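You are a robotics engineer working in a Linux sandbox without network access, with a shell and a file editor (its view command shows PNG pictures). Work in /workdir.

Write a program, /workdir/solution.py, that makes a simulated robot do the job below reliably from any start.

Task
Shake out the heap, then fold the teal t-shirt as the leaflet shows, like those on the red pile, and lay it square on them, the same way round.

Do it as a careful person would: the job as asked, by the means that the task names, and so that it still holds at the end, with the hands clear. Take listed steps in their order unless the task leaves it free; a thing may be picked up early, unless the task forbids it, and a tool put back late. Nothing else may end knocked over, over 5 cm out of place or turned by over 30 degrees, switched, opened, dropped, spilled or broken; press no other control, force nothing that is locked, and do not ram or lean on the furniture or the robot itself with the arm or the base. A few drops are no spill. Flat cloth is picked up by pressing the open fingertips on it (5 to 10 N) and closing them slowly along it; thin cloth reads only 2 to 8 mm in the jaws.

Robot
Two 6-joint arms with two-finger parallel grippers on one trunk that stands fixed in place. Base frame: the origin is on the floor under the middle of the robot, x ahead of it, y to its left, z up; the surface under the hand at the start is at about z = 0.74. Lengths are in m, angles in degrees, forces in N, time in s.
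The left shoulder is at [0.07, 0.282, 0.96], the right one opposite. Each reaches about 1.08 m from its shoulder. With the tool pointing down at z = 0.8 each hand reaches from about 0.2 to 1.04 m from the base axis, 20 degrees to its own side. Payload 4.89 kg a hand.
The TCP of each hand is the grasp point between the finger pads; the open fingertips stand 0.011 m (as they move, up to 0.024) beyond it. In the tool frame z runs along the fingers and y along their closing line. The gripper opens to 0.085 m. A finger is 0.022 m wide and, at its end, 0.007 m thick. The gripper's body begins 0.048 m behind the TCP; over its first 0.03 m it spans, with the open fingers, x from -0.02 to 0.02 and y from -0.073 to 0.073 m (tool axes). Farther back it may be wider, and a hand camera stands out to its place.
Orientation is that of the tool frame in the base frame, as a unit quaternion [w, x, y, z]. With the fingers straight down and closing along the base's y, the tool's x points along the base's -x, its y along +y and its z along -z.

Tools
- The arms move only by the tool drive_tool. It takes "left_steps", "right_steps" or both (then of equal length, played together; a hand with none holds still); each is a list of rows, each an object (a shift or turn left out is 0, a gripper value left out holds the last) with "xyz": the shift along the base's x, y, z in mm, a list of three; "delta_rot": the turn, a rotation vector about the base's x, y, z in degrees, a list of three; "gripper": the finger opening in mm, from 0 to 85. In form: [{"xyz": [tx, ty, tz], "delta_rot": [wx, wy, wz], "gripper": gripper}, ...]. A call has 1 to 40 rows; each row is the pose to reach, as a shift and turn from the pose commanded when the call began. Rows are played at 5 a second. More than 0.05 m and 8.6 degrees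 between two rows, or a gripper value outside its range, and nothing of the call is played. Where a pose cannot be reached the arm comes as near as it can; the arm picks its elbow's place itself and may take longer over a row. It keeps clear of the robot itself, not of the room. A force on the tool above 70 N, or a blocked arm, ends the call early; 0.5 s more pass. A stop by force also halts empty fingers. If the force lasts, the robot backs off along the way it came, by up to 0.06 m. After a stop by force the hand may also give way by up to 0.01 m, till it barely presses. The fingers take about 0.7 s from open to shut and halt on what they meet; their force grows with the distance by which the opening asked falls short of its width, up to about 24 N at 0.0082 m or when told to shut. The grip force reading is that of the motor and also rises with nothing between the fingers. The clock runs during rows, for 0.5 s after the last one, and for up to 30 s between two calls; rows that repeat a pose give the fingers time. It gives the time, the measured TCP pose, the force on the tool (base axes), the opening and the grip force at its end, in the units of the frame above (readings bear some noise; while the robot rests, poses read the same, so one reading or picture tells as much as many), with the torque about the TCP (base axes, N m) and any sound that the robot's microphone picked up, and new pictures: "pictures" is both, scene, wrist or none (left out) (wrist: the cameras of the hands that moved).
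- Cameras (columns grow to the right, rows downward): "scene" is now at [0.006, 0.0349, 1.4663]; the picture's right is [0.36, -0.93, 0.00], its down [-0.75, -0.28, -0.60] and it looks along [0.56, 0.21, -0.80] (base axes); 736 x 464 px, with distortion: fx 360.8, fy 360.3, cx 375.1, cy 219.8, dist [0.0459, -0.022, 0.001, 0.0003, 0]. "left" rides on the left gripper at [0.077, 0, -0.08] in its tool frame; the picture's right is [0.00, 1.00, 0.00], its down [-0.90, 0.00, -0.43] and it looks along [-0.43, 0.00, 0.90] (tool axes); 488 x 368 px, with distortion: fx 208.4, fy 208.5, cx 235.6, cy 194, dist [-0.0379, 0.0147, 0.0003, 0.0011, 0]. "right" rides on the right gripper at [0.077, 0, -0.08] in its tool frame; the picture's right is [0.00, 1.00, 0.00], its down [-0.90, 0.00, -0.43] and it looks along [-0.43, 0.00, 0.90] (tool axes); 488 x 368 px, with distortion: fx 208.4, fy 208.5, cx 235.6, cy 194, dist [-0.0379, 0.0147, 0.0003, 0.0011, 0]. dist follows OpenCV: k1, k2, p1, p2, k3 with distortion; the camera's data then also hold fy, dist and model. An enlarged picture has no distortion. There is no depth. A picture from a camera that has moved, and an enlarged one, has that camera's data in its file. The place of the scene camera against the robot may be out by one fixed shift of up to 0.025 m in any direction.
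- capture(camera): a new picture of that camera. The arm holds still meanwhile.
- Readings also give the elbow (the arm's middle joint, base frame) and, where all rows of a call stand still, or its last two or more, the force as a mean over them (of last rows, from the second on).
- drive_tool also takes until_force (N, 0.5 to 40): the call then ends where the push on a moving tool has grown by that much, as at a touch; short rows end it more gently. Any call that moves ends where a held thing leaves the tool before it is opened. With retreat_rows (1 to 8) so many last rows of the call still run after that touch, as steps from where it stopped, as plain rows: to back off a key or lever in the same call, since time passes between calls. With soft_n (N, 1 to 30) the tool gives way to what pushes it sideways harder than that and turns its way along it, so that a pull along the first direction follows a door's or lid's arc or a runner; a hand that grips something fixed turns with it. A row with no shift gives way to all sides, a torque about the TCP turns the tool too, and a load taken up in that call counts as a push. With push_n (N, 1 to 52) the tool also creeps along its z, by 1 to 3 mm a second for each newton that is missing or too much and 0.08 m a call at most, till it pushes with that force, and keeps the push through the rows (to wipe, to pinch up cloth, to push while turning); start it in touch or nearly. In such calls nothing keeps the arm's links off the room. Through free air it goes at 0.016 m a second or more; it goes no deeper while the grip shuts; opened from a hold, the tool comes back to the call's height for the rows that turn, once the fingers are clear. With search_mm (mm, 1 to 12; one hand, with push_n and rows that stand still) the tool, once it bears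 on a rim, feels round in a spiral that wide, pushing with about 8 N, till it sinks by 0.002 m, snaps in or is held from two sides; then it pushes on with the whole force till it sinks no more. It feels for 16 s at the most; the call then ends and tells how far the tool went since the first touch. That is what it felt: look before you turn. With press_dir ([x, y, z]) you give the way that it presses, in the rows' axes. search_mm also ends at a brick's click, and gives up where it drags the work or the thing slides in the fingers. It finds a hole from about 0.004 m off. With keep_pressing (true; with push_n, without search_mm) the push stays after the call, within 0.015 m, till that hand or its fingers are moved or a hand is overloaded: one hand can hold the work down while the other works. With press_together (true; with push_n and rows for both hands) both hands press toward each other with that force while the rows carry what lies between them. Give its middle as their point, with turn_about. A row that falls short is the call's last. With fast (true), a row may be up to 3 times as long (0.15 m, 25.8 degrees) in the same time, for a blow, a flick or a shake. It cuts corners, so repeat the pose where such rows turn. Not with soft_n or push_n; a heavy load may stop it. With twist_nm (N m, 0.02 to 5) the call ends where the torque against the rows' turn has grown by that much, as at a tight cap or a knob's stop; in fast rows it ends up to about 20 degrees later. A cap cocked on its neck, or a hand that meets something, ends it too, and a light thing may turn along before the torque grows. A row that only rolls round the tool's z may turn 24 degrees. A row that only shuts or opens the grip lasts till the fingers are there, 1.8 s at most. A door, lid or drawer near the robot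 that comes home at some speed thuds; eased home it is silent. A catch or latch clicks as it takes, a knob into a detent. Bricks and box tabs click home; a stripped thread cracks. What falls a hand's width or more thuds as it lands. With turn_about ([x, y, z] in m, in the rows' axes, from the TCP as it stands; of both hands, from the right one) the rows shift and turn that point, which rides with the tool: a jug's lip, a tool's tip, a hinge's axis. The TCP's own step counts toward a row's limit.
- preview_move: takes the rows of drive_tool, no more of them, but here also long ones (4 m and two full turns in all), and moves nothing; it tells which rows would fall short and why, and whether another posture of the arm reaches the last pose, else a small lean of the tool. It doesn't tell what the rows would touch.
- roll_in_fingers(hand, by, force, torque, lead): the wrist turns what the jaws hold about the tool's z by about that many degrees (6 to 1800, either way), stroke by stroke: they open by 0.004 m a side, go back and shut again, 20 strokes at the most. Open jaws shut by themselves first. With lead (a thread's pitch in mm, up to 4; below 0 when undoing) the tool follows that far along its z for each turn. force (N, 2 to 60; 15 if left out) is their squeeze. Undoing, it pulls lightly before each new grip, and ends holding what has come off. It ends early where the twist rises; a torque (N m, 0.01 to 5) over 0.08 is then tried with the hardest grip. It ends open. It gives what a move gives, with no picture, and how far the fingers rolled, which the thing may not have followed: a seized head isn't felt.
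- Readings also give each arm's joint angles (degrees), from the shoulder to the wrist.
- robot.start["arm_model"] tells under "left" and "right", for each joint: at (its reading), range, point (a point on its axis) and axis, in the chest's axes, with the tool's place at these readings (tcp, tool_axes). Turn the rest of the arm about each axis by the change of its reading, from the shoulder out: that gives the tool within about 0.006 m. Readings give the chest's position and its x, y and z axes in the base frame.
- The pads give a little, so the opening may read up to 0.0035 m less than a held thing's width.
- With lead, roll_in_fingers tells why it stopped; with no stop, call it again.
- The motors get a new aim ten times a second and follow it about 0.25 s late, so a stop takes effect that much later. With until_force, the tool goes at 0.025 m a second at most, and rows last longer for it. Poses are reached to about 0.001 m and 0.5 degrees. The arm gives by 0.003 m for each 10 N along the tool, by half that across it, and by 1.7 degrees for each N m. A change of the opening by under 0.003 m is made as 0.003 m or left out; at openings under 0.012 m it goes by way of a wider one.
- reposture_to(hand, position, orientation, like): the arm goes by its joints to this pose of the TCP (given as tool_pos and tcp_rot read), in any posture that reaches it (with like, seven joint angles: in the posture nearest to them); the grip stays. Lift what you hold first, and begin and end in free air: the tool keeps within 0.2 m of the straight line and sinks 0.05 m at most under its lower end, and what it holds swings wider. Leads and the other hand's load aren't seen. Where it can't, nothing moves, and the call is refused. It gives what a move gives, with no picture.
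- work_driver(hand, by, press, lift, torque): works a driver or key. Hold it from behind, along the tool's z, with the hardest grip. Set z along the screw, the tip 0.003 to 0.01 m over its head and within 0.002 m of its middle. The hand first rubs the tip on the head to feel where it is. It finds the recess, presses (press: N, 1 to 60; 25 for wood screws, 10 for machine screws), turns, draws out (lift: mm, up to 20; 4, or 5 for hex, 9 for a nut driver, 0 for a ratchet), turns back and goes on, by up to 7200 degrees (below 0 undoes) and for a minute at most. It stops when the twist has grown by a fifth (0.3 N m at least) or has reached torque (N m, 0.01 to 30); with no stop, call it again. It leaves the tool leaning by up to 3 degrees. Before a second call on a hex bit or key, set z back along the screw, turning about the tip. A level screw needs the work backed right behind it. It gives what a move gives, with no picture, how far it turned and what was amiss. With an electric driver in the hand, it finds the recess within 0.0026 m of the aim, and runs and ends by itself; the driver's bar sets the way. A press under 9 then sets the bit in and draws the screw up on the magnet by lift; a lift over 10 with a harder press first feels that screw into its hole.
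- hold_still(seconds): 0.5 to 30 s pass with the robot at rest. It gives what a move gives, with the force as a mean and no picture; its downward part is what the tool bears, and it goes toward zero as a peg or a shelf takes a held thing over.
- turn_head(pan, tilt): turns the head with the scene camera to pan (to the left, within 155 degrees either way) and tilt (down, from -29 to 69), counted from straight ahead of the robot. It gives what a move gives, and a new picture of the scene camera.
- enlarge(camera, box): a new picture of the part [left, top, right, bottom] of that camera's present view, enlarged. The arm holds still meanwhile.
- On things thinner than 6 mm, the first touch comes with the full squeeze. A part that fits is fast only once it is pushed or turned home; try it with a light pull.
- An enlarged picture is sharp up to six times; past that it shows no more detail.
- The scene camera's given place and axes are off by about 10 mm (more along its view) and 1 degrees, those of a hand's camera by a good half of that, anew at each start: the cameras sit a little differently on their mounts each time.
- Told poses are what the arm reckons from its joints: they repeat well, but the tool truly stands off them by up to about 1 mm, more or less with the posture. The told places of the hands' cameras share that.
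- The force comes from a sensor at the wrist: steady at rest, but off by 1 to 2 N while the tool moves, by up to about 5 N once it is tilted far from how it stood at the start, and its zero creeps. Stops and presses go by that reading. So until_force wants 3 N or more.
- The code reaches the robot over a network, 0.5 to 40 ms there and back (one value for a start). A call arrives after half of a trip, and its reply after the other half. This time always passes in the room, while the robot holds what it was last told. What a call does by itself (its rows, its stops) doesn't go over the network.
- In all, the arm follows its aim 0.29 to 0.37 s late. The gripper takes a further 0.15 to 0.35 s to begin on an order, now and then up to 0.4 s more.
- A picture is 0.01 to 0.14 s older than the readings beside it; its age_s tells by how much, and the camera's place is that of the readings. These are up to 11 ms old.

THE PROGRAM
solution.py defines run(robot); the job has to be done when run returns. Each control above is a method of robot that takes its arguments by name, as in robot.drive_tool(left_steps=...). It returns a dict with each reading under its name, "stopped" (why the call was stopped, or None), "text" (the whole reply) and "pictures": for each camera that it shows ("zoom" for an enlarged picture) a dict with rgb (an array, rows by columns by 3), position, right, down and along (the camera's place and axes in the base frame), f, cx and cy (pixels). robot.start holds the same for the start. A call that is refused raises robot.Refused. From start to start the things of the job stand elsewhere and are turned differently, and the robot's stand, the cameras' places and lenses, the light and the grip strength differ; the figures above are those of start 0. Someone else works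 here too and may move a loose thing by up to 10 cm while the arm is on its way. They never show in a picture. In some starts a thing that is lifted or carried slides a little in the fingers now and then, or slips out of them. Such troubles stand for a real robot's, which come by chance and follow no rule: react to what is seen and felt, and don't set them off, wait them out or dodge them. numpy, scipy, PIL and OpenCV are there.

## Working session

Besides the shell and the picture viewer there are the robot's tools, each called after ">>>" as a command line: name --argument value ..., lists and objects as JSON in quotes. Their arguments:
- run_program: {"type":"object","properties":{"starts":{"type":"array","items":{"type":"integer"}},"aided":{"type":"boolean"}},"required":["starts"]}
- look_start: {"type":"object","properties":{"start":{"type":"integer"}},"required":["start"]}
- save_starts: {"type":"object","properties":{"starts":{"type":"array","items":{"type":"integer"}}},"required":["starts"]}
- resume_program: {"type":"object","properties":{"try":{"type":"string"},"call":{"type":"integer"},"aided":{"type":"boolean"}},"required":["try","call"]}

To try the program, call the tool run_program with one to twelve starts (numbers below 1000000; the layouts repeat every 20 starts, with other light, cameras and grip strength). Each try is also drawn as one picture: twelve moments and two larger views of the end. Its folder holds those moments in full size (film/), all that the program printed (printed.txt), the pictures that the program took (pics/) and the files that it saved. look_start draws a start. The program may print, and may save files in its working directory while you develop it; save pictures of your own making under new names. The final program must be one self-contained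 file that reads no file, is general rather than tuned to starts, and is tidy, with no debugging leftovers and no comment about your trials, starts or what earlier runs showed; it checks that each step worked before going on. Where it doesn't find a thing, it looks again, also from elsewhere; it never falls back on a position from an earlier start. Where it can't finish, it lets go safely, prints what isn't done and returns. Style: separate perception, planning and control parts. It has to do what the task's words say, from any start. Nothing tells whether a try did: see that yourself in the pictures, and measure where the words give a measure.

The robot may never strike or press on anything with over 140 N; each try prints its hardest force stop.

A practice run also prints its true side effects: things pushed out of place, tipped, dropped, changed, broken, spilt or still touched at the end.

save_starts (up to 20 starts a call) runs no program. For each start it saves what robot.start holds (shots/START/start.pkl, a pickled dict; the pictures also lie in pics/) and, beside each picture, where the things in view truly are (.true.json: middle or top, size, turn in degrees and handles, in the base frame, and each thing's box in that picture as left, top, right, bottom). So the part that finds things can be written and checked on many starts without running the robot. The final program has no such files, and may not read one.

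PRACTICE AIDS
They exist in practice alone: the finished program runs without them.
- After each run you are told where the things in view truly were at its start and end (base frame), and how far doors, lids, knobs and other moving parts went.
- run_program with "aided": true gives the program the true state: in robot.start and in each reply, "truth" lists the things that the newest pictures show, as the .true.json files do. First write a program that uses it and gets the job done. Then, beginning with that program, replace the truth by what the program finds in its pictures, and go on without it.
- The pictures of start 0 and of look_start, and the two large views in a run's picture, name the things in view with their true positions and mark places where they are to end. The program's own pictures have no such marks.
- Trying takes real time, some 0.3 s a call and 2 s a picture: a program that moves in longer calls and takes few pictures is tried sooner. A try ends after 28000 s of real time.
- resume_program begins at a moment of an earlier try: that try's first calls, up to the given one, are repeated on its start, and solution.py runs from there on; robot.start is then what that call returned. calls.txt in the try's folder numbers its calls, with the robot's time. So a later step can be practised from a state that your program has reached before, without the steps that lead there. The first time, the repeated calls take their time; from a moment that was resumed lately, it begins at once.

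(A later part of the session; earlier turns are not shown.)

View /workdir/v/a.png

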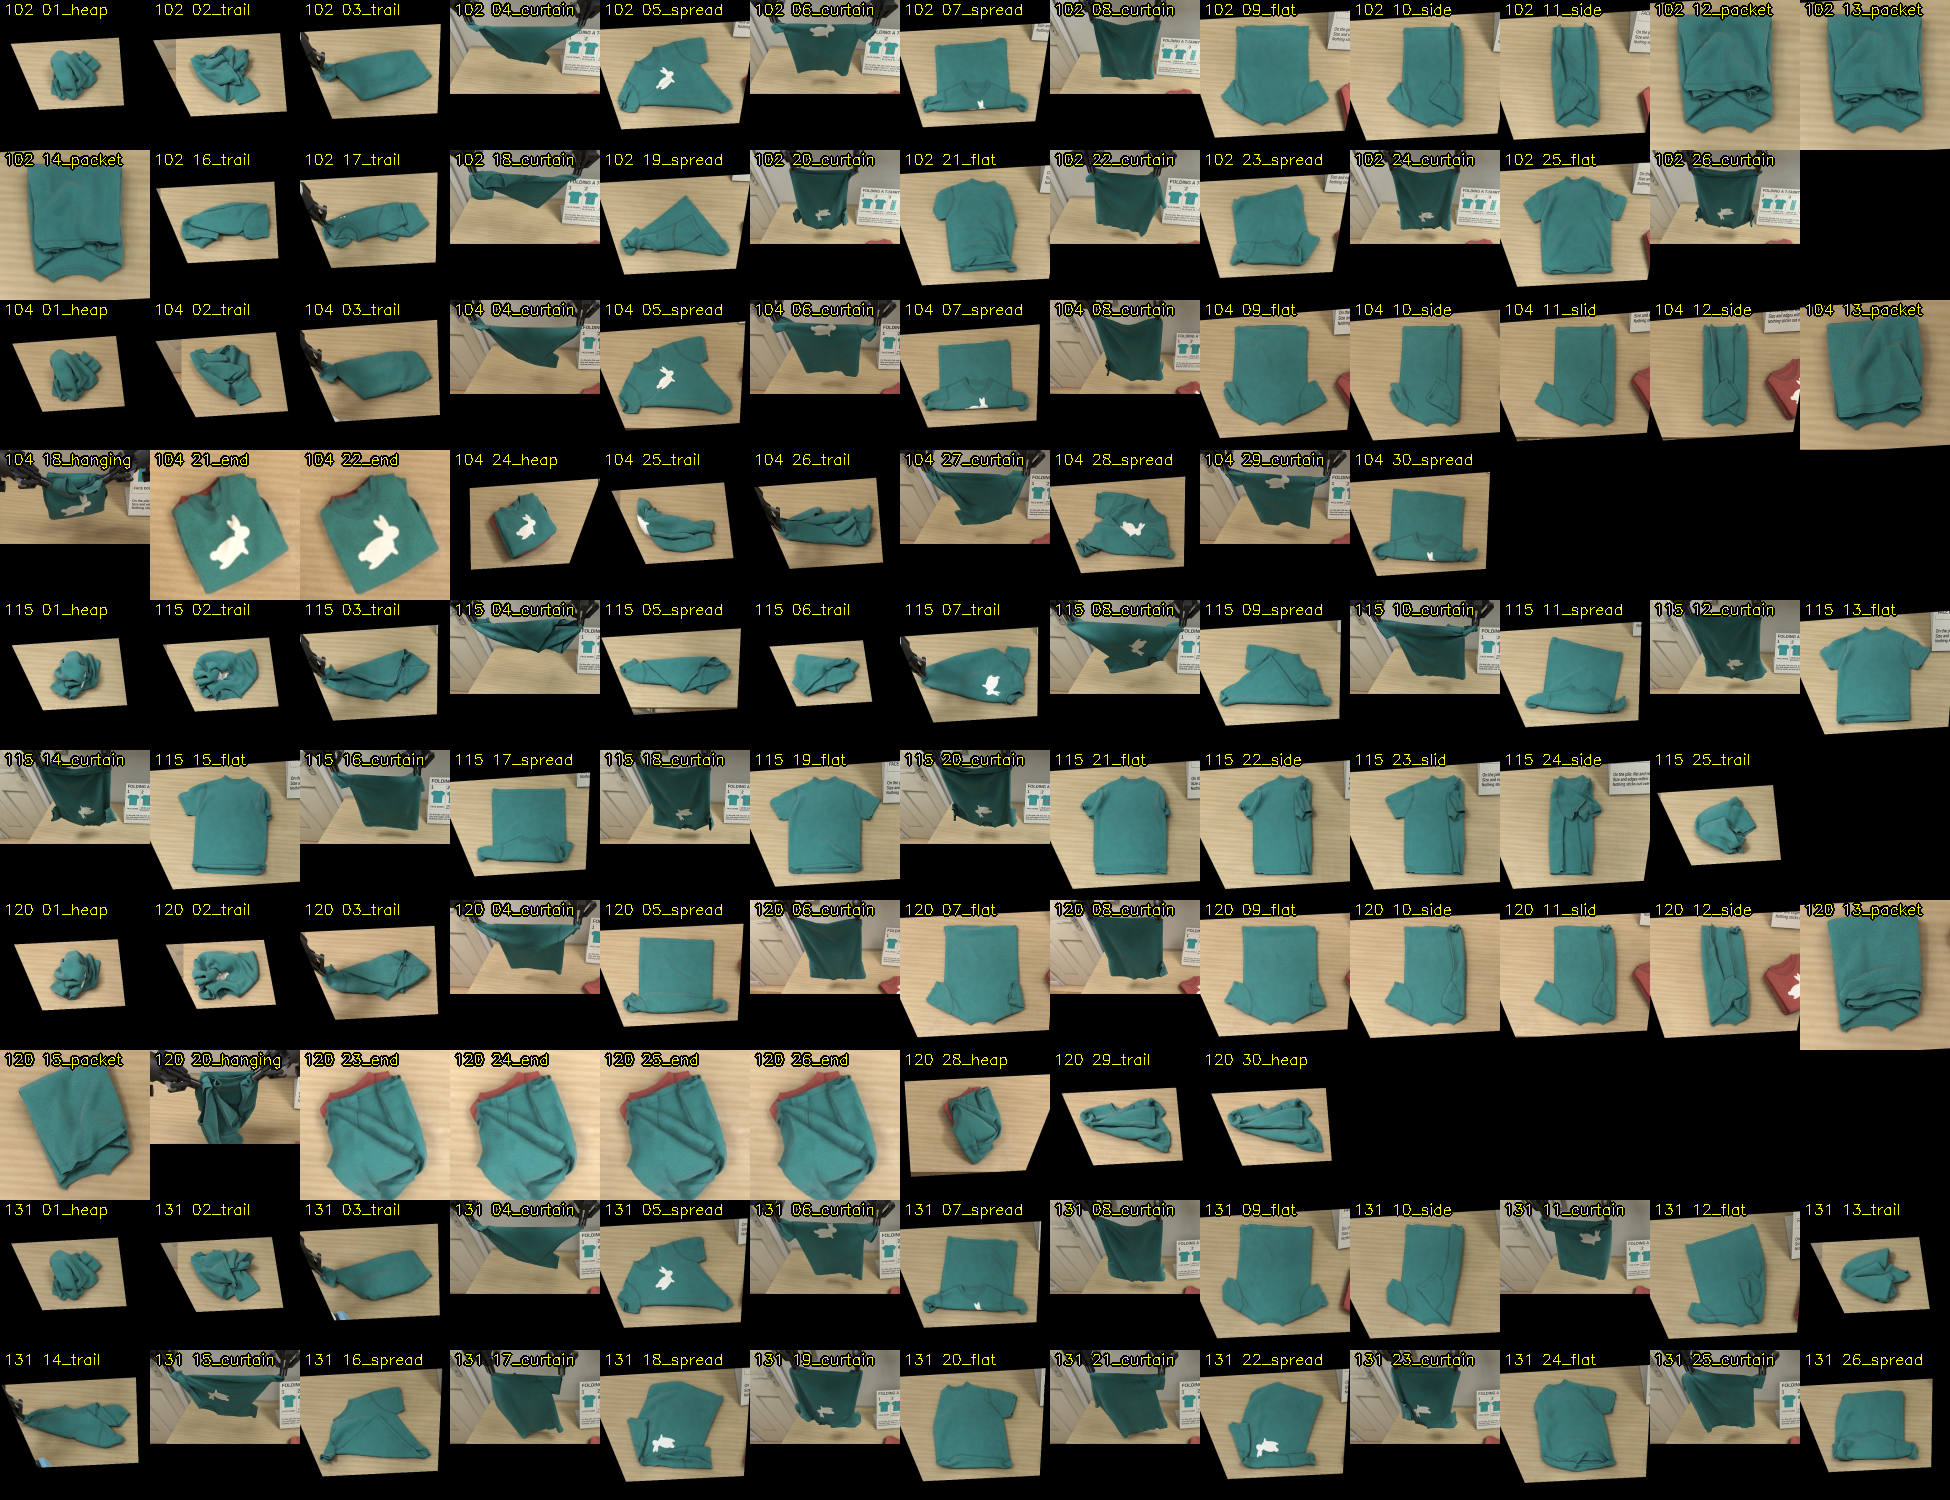

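```bash
cd /workdir; wc -l src/*.py; cat src/a_head.py src/b_camera.py src/c_perceive.py
```

```text
  105 src/a_head.py
   99 src/b_camera.py
  365 src/c_perceive.py
  451 src/d_plan.py
  165 src/e_control.py
  422 src/f_job.py
 1607 total
"""Shake out a teal t-shirt, fold it as the leaflet shows and lay it on the red pile."""
import itertools
import math
from dataclasses import dataclass, replace
from functools import cached_property

import cv2
import numpy as np
from scipy import ndimage, optimize, spatial
from scipy.spatial.transform import Rotation

HANDS = ("left", "right")
TABLE_Z = 0.74
TIP = 0.024  # from the TCP to the ends of nearly shut fingers
UP = np.array([0.0, 0.0, 1.0])


class Trouble(Exception):
    """The job cannot go on; the text says why."""


class Spoiled(Trouble):
    """A step went wrong in a way that starting afresh can mend."""


# ---------------------------------------------------------------- geometry

def unit(v):
    v = np.asarray(v, float)
    return v / np.linalg.norm(v)


def azimuth(v):
    return math.degrees(math.atan2(v[1], v[0]))


def heading(angle):
    return np.array([math.cos(math.radians(angle)), math.sin(math.radians(angle))])


def left_of(v):
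    return np.array([-v[1], v[0]])


def wrap(angle, centre=0.0, period=360.0):
    return (angle - centre + period / 2) % period - period / 2 + centre


def at_height(xy, z):
    return np.array([xy[0], xy[1], z], float)


def middle_of(points):
    return (points.min(0) + points.max(0)) / 2


def outside(outline, xy):
    """How far a point lies outside an outline; below zero within it."""
    if len(outline) < 3:
        return math.inf
    return -cv2.pointPolygonTest(outline.astype(np.float32), (float(xy[0]), float(xy[1])), True)


def attitude(yaw=0.0, lean=0.0, toward=0.0):
    """Fingers down, turned by yaw, then the wrist leant by `lean` toward an azimuth."""
    tilt = Rotation.from_rotvec(math.radians(lean) * at_height(left_of(heading(toward)), 0))
    return tilt * Rotation.from_euler("z", yaw, degrees=True) * Rotation.from_quat([0, 1, 0, 0])


@dataclass(frozen=True)
class Frame:
    """A place and a heading on the table; u runs along the heading and v to its left."""
    origin: np.ndarray
    angle: float

    def turn(self, uv):
        u = heading(self.angle)
        return np.asarray(uv, float) @ np.array([u, left_of(u)])

    def world(self, uv):
        return self.origin + self.turn(uv)

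    def local(self, xy):
        u = heading(self.angle)
        return (np.asarray(xy, float)[..., :2] - self.origin) @ np.array([u, left_of(u)]).T


def mean_frame(frames):
    return Frame(np.mean([f.origin for f in frames], 0), azimuth(sum(heading(f.angle) for f in frames)))


@dataclass(frozen=True)
class Pose:
    """Where the fingertips are and how the tool stands; `grip` is an opening in mm or None."""
    tip: np.ndarray
    rot: Rotation
    grip: float = None

    @property
    def tcp(self):
        return self.tip - self.rot.apply([0, 0, TIP])

    def moved(self, shift, grip=None):
        return Pose(self.tip + np.asarray(shift, float), self.rot, grip)


# ---------------------------------------------------------------- perception: cameras

class View:
    """One picture with its camera, set right by a mount error (shift and rotation vector)."""

    def __init__(self, picture, error=np.zeros(6)):
        self.picture = picture
        self.rgb = picture["rgb"]
        self.position = np.asarray(picture["position"], float) + error[:3]
        axes = np.array([picture[key] for key in ("right", "down", "along")], float)
        self.axes = Rotation.from_rotvec(error[3:]).apply(axes)
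        self.focal = np.array([picture["f"], picture.get("fy", picture["f"])], float)
        self.centre = np.array([picture["cx"], picture["cy"]], float)
        self.dist = np.asarray(picture.get("dist", np.zeros(5)), float)

    def project(self, points):
        d = (np.asarray(points, float) - self.position) @ self.axes.T
        depth = np.maximum(d[..., 2], 1e-3)
        x, y = np.clip(d[..., 0] / depth, -1.6, 1.6), np.clip(d[..., 1] / depth, -1.6, 1.6)
        k1, k2, p1, p2, k3 = self.dist
        r2 = x * x + y * y
        gain = 1 + r2 * (k1 + r2 * (k2 + r2 * k3))
        bent = np.stack([x * gain + 2 * p1 * x * y + p2 * (r2 + 2 * x * x),
                         y * gain + p1 * (r2 + 2 * y * y) + 2 * p2 * x * y], -1)
        return self.centre + self.focal * bent

    def rays(self, pixels):
        flat = ((np.asarray(pixels, float) - self.centre) / self.focal).reshape(-1, 1, 2)
        flat = cv2.undistortPoints(flat, np.eye(3), self.dist)[:, 0]
        return np.c_[flat, np.ones(len(flat))] @ self.axes

    def on_plane(self, pixels, z):
        rays = self.rays(pixels)
        return (self.position + rays * ((z - self.position[2]) / rays[:, 2:]))[:, :2]

    def box_around(self, points):
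        pixels = self.project(points)
        size = np.array(self.rgb.shape[1::-1]) - 1
        low = np.clip(pixels.min(0), 0, size - 24)
        high = np.clip(pixels.max(0), low + 24, size)
        return [int(v) for v in (*low, *high)]


def fingertip_corners(pose):
    """The corners of the end of two shut fingers."""
    return pose.tip + pose.rot.apply([[x, y, z] for x in (-0.011, 0.011)
                                      for y in (-0.0065, 0.0065) for z in (-0.008, 0)])


def tip_marks(pixels, along):
    """How far an outline reaches along a direction, and its middle across it."""
    across = pixels @ left_of(along)
    return np.array([(pixels @ along).max(), (across.min() + across.max()) / 2])


def find_fingertip(view, pose):
    """The direction of the shut black fingers in a picture and their tip's marks, or None."""
    tip, back = view.project([pose.tip, pose.tip - pose.rot.apply([0, 0, 0.01])])
    along, per_cm = unit(tip - back), np.linalg.norm(tip - back)
    rgb = cv2.GaussianBlur(view.rgb, (0, 0), 1.0).astype(float)
    bright, chroma = rgb.max(2), np.ptp(rgb, axis=2)
    dark = (bright < 0.58 * np.percentile(bright, 70)) & (chroma < 0.32 * bright + 6)
    dark = ndimage.binary_opening(ndimage.binary_closing(dark, iterations=2), iterations=2)
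    labels, count = ndimage.label(dark)
    if not count:
        return None
    pixels = np.argwhere(labels == 1 + np.argmax(np.bincount(labels.ravel())[1:]))[:, ::-1].astype(float)
    pixels = pixels[np.linalg.norm(pixels - tip, axis=1) < 7 * per_cm]
    if len(pixels) < per_cm ** 2:
        return None
    depth = (pixels @ along).max() - pixels @ along
    end = pixels[depth < np.ptp(view.project(fingertip_corners(pose)) @ along)]
    width = np.ptp(end @ left_of(along))
    expected = np.ptp(view.project(fingertip_corners(pose)) @ left_of(along))
    return (along, tip_marks(end, along)) if 0.7 < width / expected < 1.35 else None


def fit_mount_error(sightings):
    """The camera error that explains (picture, pose, direction, marks) of fingertips."""
    def misses(error, chosen):
        out = []
        for picture, pose, along, marks in chosen:
            view = View(picture, error)
            per_mm = view.focal[0] * 0.001 / np.linalg.norm(pose.tip - view.position)
            out.append((tip_marks(view.project(fingertip_corners(pose)), along) - marks) / per_mm)
        return np.ravel(out)

    def solve(chosen):
        return optimize.least_squares(
            lambda error: np.r_[error[:3] / 0.02, error[3:] / math.radians(1.0), misses(error, chosen)],
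            np.zeros(6), x_scale=0.01)

    best = solve(sightings)
    while len(sightings) > 3 and np.abs(misses(best.x, sightings)).max() > 1.5:
        subsets = [sightings[:k] + sightings[k + 1:] for k in range(len(sightings))]
        best, sightings = min(((solve(subset), subset) for subset in subsets), key=lambda found: found[0].cost)
    return best.x


# ---------------------------------------------------------------- perception: things on the table

# The t-shirt's pattern: u from the hem to the collar, v to the left.
HALF_PATTERN = {"hem": (0.0, 0.166), "armpit": (0.259, 0.166), "cuff": (0.247, 0.207),
                "tip": (0.335, 0.26), "shoulder": (0.41, 0.135), "neck": (0.448, 0.055),
                "nape": (0.433, 0.025)}
FOLD_V = 0.089  # half the width of the folded shirt
LEAFLET_DEPTH, LEAFLET_HEIGHT = 0.14, 0.265  # from its front foot to its ridge
# The wall behind the table and the shelf on it, with a margin: (before the table's far edge, height).
WALL_PROFILE = [(0.04, TABLE_Z), (0.04, 1.39), (0.23, 1.47), (0.23, 1.9)]


def pattern(folded=()):
    """The outline's corners by (name, side), with the sides in `folded` (+1 left, -1 right) turned in."""
    def half(side):
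        points = dict(HALF_PATTERN)
        if side in folded:
            points = {"hem": (0.0, FOLD_V), "armpit": (0.259, FOLD_V), "shoulder": (0.43, FOLD_V),
                      "neck": points["neck"], "nape": points["nape"]}
        return [((name, side), np.array([u, side * v])) for name, (u, v) in points.items()]

    return dict(half(-1) + half(1)[::-1])


def resample(polygon, step=0.003):
    ring = np.vstack([polygon, polygon[:1]])
    run = np.r_[0, np.cumsum(np.linalg.norm(np.diff(ring, axis=0), axis=1))]
    at = np.arange(0, run[-1], step)
    return np.c_[np.interp(at, run, ring[:, 0]), np.interp(at, run, ring[:, 1])]


def area_of(polygon):
    return cv2.contourArea(np.asarray(polygon, np.float32))


def smooth_rgb(view):
    return [channel.astype(float) for channel in cv2.split(cv2.GaussianBlur(view.rgb, (0, 0), 0.8))]


def teal_mask(view):
    r, g, b = smooth_rgb(view)
    bluish = (g > 1.12 * r + 3) & (b > 0.95 * r) & (b < 1.25 * g)
    if not bluish.any():
        return bluish
    return bluish & (b < 1.13 * np.percentile(b[bluish] / g[bluish], 40) * g + 2)


def red_mask(view):
    r, g, b = smooth_rgb(view)
    return (r > 1.6 * g + 4) & (b > 0.62 * g) & (r > 1.5 * b)


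def blobs(view, mask, z, least_area):
    """The outlines of a mask's patches on the level plane z, largest first."""
    mask = ndimage.binary_opening(mask, iterations=1)
    contours = cv2.findContours(mask.astype(np.uint8), cv2.RETR_EXTERNAL, cv2.CHAIN_APPROX_NONE)[0]
    outlines = [view.on_plane(c[:, 0], z) for c in contours
                if len(c) > 20 and (view.rays(c[:, 0])[:, 2] < -0.15).all()]
    outlines = sorted((o for o in outlines if area_of(o) > least_area), key=area_of, reverse=True)
    return [resample(o) for o in outlines]


def print_share(view):
    """The share of the largest teal patch in a picture that is white print."""
    labels, count = ndimage.label(ndimage.binary_opening(teal_mask(view)))
    if not count:
        return 0.0
    patch = ndimage.binary_fill_holes(labels == 1 + np.argmax(np.bincount(labels.ravel())[1:]))
    inside = ndimage.binary_erosion(patch, iterations=6)
    if not inside.any():
        return 0.0
    r, g, b = smooth_rgb(view)
    dimmest = np.minimum(np.minimum(r, g), b)
    white = inside & (dimmest > 1.8 * np.median(dimmest[inside]) + 12) & (dimmest > 0.62 * np.maximum(r, g))
    return white.sum() / inside.sum()


class TopView:
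    """A picture redrawn on a grid over the plane of the table."""
    step = 0.004
    xs, ys = np.arange(0.08, 1.2, step), np.arange(-1.0, 0.9, step)

    def __init__(self, view):
        self.grid = np.stack(np.meshgrid(self.xs, self.ys, indexing="ij"), -1)
        pixels = view.project(np.dstack([self.grid, np.full(self.grid.shape[:2], TABLE_Z)])).astype(np.float32)
        top = cv2.remap(cv2.GaussianBlur(view.rgb, (0, 0), 0.7), pixels[..., 0], pixels[..., 1],
                        cv2.INTER_LINEAR, borderMode=cv2.BORDER_REPLICATE).astype(float) + 4
        r, g, b = np.moveaxis(top, 2, 0)
        self.colour = np.dstack([np.log(top.mean(2)), 3 * np.log(r / b), 5 * np.log(r / g)])
        self.cloth = ndimage.binary_dilation((g > 1.05 * r) & (g > 0.9 * b) | (r > 1.6 * g), iterations=5)

    def edge(self, axis, along, search):
        """The first long straight step in colour on a search along x (axis 0) or y (axis 1)."""
        values, others = (self.xs, self.ys) if axis == 0 else (self.ys, self.xs)
        change = np.linalg.norm(np.roll(self.colour, 2, axis) - np.roll(self.colour, -2, axis), axis=2)
        change = np.ma.masked_array(change, self.cloth).swapaxes(0, axis)
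        profile = np.ma.median(change[:, slice(*np.searchsorted(others, along))], axis=1).filled(0)
        order = np.arange(*np.searchsorted(values, sorted(search)))[::1 if search[0] < search[1] else -1]
        first = np.argmax(profile[order] > 0.5 * min(profile[order].max(), 0.7))
        return values[order[first + np.argmax(profile[order[first:first + 3]])]]


@dataclass
class Table:
    near: float
    far: float
    left: float
    width: float = 1.2

    def margin(self, xy):
        """How far points lie inside the table's edges."""
        x, y = np.asarray(xy, float)[..., 0], np.asarray(xy, float)[..., 1]
        return np.min([x - self.near, self.far - x, self.left - y, y - self.left + self.width], axis=0)


def find_table(view):
    top = TopView(view)
    near = top.edge(0, (-0.3, 0.3), (0.5, 0.1))
    far = top.edge(0, (0.0, 0.35), (near + 0.45, 1.18))
    return Table(near, far, top.edge(1, (near + 0.1, far - 0.05), (0.3, 0.88)))


def find_leaflet(view, table):
    """The outline of the part of the table that the pale leaflet covers or hides."""
    top = TopView(view)
    x, y = top.grid[..., 0], top.grid[..., 1]
    searched = (table.margin(top.grid) > 0.02) & (x > table.near + 0.2) & (y > -0.6)
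    wood = np.median(top.colour[searched & ~top.cloth, 1])
    pale = searched & (top.colour[..., 1] < wood - 0.5) & (top.colour[..., 2] > -0.4)
    labels, count = ndimage.label(ndimage.binary_opening(pale, iterations=2))
    sizes = np.bincount(labels[x > table.near + 0.45], minlength=count + 1)[1:]
    if not count or sizes.max() * top.step ** 2 < 0.01:
        return np.zeros((0, 2))
    points = top.grid[labels == 1 + np.argmax(sizes)]
    return resample(points[spatial.ConvexHull(points).vertices], 0.01)


@dataclass
class Scene:
    """The table, and the outlines of what stands on it besides the shirt."""
    table: Table
    leaflet: np.ndarray
    pile: np.ndarray

    @cached_property
    def leaflet_face(self):
        """Points on the leaflet's front, which leans back from its foot."""
        if len(self.leaflet) < 3:
            return np.array([[self.table.far + 1, 0, 0]])
        left, right = (self.leaflet[np.argmin(self.leaflet @ [1, slant])] for slant in (-0.5, 0.5))
        slope = at_height(LEAFLET_DEPTH * left_of(unit(right - left)), LEAFLET_HEIGHT)
        return np.array([at_height(foot, TABLE_Z) + share * slope
                         for foot in np.linspace(left, right, 22) for share in np.linspace(0, 1, 12)])

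    @cached_property
    def obstacles(self):
        """Points on what stands higher than the pile: the leaflet, the wall and its shelf."""
        profile = np.vstack([np.linspace(a, b, 16) for a, b in zip(WALL_PROFILE, WALL_PROFILE[1:])])
        wall = [(self.table.far - before, y, z) for before, z in profile for y in np.arange(-0.9, 0.9, 0.04)]
        return np.vstack([self.leaflet_face, wall])

    def left_of_things(self, pile_gap, leaflet_gap):
        """The y from which on the table is free by these gaps."""
        return max(self.pile[:, 1].max() + pile_gap, self.leaflet[:, 1].max(initial=-1.0) + leaflet_gap)


def find_pile(view, table):
    found = [o for o in blobs(view, red_mask(view), TABLE_Z + 0.02, 0.001) if table.margin(o.mean(0)) > 0.02]
    return found[0] if found else None


def find_shirt(view, scene, z):
    """The outline of the largest teal patch on the table that is not printed on the leaflet, or None."""
    found = [o for o in blobs(view, teal_mask(view), z, 0.004)
             if scene.table.margin(o.mean(0)) > -0.02 and outside(scene.leaflet, o.mean(0)) > 0]
    return found[0] if found else None


@dataclass
class Fit:
    """The pattern laid over an outline: as a whole (frame) and corner by corner."""
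    outline: np.ndarray
    frame: Frame
    corners: dict
    misfit: float  # the gap between outline and rigid pattern that 97 % of the body stays under
    tucked: list   # the sides, not yet folded in, whose sleeve does not lie spread out


def rigid_fit(source, target):
    a, b = source - source.mean(0), target - target.mean(0)
    angle = math.degrees(math.atan2((a[:, 0] * b[:, 1] - a[:, 1] * b[:, 0]).sum(), (a * b).sum()))
    return Frame(target.mean(0) - Frame(np.zeros(2), angle).world(source.mean(0)), angle)


def fit_pattern(outline, folded, angles):
    """Fits the pattern with these sides folded to an outline, trying each of the given headings."""
    shape = pattern(folded)
    corners = np.array(list(shape.values()))
    model = resample(corners)
    model_tree, outline_tree = spatial.cKDTree(model), spatial.cKDTree(outline)
    best = None
    for angle in angles:
        frame = Frame(outline.mean(0) - Frame(np.zeros(2), angle).world(model.mean(0)), angle)
        for _ in range(25):
            gap_out, to_model = model_tree.query(frame.local(outline))
            gap_in, to_outline = outline_tree.query(frame.world(model))
            gaps = np.r_[gap_out, gap_in]
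            close = gaps < max(0.004, 3 * np.median(gaps))
            frame = rigid_fit(np.vstack([model[to_model], model])[close],
                              np.vstack([outline, outline[to_outline]])[close])
        score = np.minimum(gaps, 0.03).mean()
        if best is None or score < best[0]:
            best = (score, frame, gaps)
    _, frame, gaps = best
    u, v = np.vstack([frame.local(outline), model]).T
    sleeves = (u > 0.2) & (np.abs(v) > 0.14) & ~np.isin(np.sign(v), folded)
    bent = bend_to_outline(frame.world(corners), outline)
    tucked = [side for side in (1, -1) if gaps[sleeves & (side * v > 0)].max(initial=0) > 0.03]
    return Fit(outline, frame, dict(zip(shape, bent)), np.percentile(gaps[~sleeves], 97), tucked)


def bend_to_outline(rigid, outline):
    """Lets a polygon's corners give way until its sides lie on the outline."""
    count = len(rigid)
    following = (np.arange(count) + 1) % count
    sides = np.kron(np.eye(count)[following] - np.eye(count), np.eye(2))
    corners, rows = rigid, np.arange(len(outline))
    for reach in (0.03, 0.02, 0.012, 0.008, 0.008):
        edges = corners[following] - corners
        share = np.clip(((outline[:, None] - corners) * edges).sum(2) / (edges ** 2).sum(1), 0, 1)
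        gaps = np.linalg.norm(corners + share[..., None] * edges - outline[:, None], axis=2)
        k = gaps.argmin(1)
        normals = edges[k][:, ::-1] * [1, -1] / np.linalg.norm(edges[k], axis=1)[:, None]
        weight = (gaps[rows, k] < reach)[:, None]
        data = np.zeros((len(outline), count, 2))
        data[rows, k] = normals * (1 - share[rows, k])[:, None]
        data[rows, following[k]] = normals * share[rows, k][:, None]
        matrix = np.vstack([data.reshape(len(outline), -1) * weight, 0.3 * sides, 0.02 * np.eye(2 * count)])
        wanted = np.r_[(normals * outline * weight).sum(1), 0.3 * sides @ rigid.ravel(), 0.02 * rigid.ravel()]
        corners = np.linalg.lstsq(matrix, wanted, rcond=None)[0].reshape(-1, 2)
    return corners


def find_hem(outline):
    """The frame of a hem that lies free, with both side seams square to it, or None."""
    polygon = cv2.approxPolyDP(outline.astype(np.float32), 0.014, True)[:, 0].astype(float)
    for start, end in zip(polygon, np.roll(polygon, -1, axis=0)):
        if not 0.2 < np.linalg.norm(end - start) < 0.37:
            continue
        middle = (start + end) / 2
        inward = left_of(end - start) * np.sign(left_of(end - start) @ (outline.mean(0) - middle))
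        frame = Frame(middle, azimuth(inward))
        u, v = frame.local(outline).T
        along = (np.abs(u) < 0.03) & (np.abs(v) < 0.1)
        slope, offset = np.polyfit(v[along], u[along], 1)
        frame = Frame(frame.world([offset, 0]), frame.angle - math.degrees(math.atan(slope)))
        u, v = frame.local(outline).T
        seams = [v[(u > 0.045) & (u < 0.14) & (side * v > 0)] for side in (1, -1)]
        if u.min() < -0.025 or min(map(len, seams)) < 20 or max(map(np.std, seams)) > 0.008:
            continue
        left, right = map(np.median, seams)
        if abs(left - right - 2 * HALF_PATTERN["hem"][1]) < 0.035:
            return Frame(frame.world([0, (left + right) / 2]), frame.angle)
    return None


def is_stitched(view, outline):
    """For each point of an outline, whether a faint line runs just inside it, as a hem's stitches do."""
    edge = ndimage.gaussian_filter1d(outline, 3, axis=0, mode="wrap")
    along = np.roll(edge, -3, axis=0) - np.roll(edge, 3, axis=0)
    inward = along[:, ::-1] * [-1, 1] / np.linalg.norm(along, axis=1)[:, None]
    inward *= np.sign(cv2.contourArea(edge.astype(np.float32), True))
    points = edge[:, None] + np.arange(0.004, 0.025, 0.001)[:, None] * inward[:, None]
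    pixels = view.project(np.dstack([points, np.full(points.shape[:2], TABLE_Z + 0.003)])).astype(np.float32)
    green = cv2.remap(view.rgb[..., 1].astype(np.float32) + 1, pixels[..., 0], pixels[..., 1], cv2.INTER_LINEAR,
                      borderMode=cv2.BORDER_REPLICATE)
    green = ndimage.gaussian_filter(green, (2.5, 0.7), mode=("wrap", "nearest"))
    contrast = (np.minimum(green[:, :-8], green[:, 8:]) / green[:, 4:-4] - 1).max(1)
    return (contrast > 0.022) & (contrast < 0.1)


def find_hem_corner(view, outline):
    """A large square corner with stitches along one side, as a frame that heads along those, or None."""
    stitched = is_stitched(view, outline)
    bulge = np.linalg.norm(2 * outline - np.roll(outline, 20, axis=0) - np.roll(outline, -20, axis=0), axis=1)
    best = (0.3, None)
    for k in np.flatnonzero(bulge == ndimage.maximum_filter1d(bulge, 41, mode="wrap")):
        arms = [(k + way * np.arange(8, 48)) % len(outline) for way in (-1, 1)]
        sides = np.array([outline[arm[-1]] - outline[arm[0]] for arm in arms])
        lengths = np.linalg.norm(sides, axis=1)
        square = abs(sides[0] @ sides[1]) < 0.5 * lengths.prod()
        if lengths.min() < 0.1 or not square or outside(outline, outline[k] + 0.2 * sides.sum(0)) > 0:
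            continue
        seen = [stitched[arm[:28]].mean() for arm in arms]
        if np.ptp(seen) > best[0]:
            best = (np.ptp(seen), Frame(outline[k], azimuth(sides[np.argmax(seen)])))
    return best[1]


@dataclass
class Box:
    """A folded shirt's rectangle; its frame lies in the middle and heads for the collar."""
    frame: Frame
    length: float
    width: float

    def beyond(self, points):
        """How far the farthest of some points lies outside the rectangle."""
        return (np.abs(self.frame.local(points)) - [self.length / 2, self.width / 2]).max()

    def corners(self):
        return self.frame.world(np.array([[1, 1], [1, -1], [-1, -1], [-1, 1]]) * [self.length / 2, self.width / 2])


def fit_box(outline, angle):
    """The rectangle whose sides lie on an outline's, with a heading near the given one."""
    def sides_at(trial):
        frame = Frame(outline.mean(0), trial)
        uv = frame.local(outline)
        off, half = uv - middle_of(uv), np.ptp(uv, axis=0) / 2
        middle = np.abs(off) < 0.7 * half
        groups = [uv[middle[:, 1] & (off[:, 0] < 0), 0], uv[middle[:, 0] & (off[:, 1] < 0), 1],
                  uv[middle[:, 0] & (off[:, 1] > 0), 1]]
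        if min(len(g) for g in groups) < 3:
            return math.inf, frame, (*uv.min(0), *uv.max(0)[::-1])
        rough = sum(np.abs(g - np.median(g)).sum() for g in groups) / sum(len(g) for g in groups)
        return rough, frame, (*(np.median(g) for g in groups), np.percentile(uv[:, 0], 98))

    _, frame, (back, right, left, front) = min((sides_at(angle + d) for d in np.arange(-25, 25.1, 0.5)),
                                               key=lambda found: found[0])
    middle = frame.world([(back + front) / 2, (right + left) / 2])
    return Box(Frame(middle, frame.angle), front - back, left - right)


def collar_heading(outline):
    """Of a folded shirt's four sides, the collar's is the one that is scalloped."""
    angle = cv2.minAreaRect(outline.astype(np.float32))[2]

    def scallop(trial):
        uv = Frame(outline.mean(0), trial).local(outline)
        uv = uv - middle_of(uv)
        front = uv[uv[:, 0] > 0]
        return front[:, 0].max() - np.median(front[np.abs(front[:, 1]) < 0.025, 0]) + 0.2 * np.ptp(uv[:, 0])

    return wrap(max((angle + 90 * k for k in range(4)), key=scallop))


def collar_points(outline, frame):
    """How far to the left the collar's left and right points lie on a folded shirt with this frame."""
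    u, v = frame.local(outline).T
    across = np.arange(-0.1, 0.1, 0.002)
    front = np.array([u[np.abs(v - at) < 0.002].max(initial=0.0) for at in across])
    merit = 1.5 * front - ndimage.grey_opening(front, size=17)
    return np.array([across[np.argmax(merit - (np.abs(side * across - 0.043) > 0.036))] for side in (1, -1)])


def crease_share(view, packet):
    """The share of a folded shirt's top, short of its collar end, that lies in dark creases."""
    uv = np.stack(np.meshgrid(np.arange(0.025 - packet.length / 2, packet.length / 2 - 0.075, 0.001),
                              np.arange(0.02 - packet.width / 2, packet.width / 2 - 0.02, 0.001)), -1)
    pixels = view.project(np.dstack([packet.frame.world(uv), np.full(uv.shape[:2], TABLE_Z + 0.025)])).astype(np.float32)
    green = cv2.remap(view.rgb[..., 1].astype(np.float32), pixels[..., 0], pixels[..., 1], cv2.INTER_LINEAR)
    green = ndimage.gaussian_filter(green, 1.0)
    return np.mean(green < 0.75 * ndimage.grey_closing(green, size=15))
```

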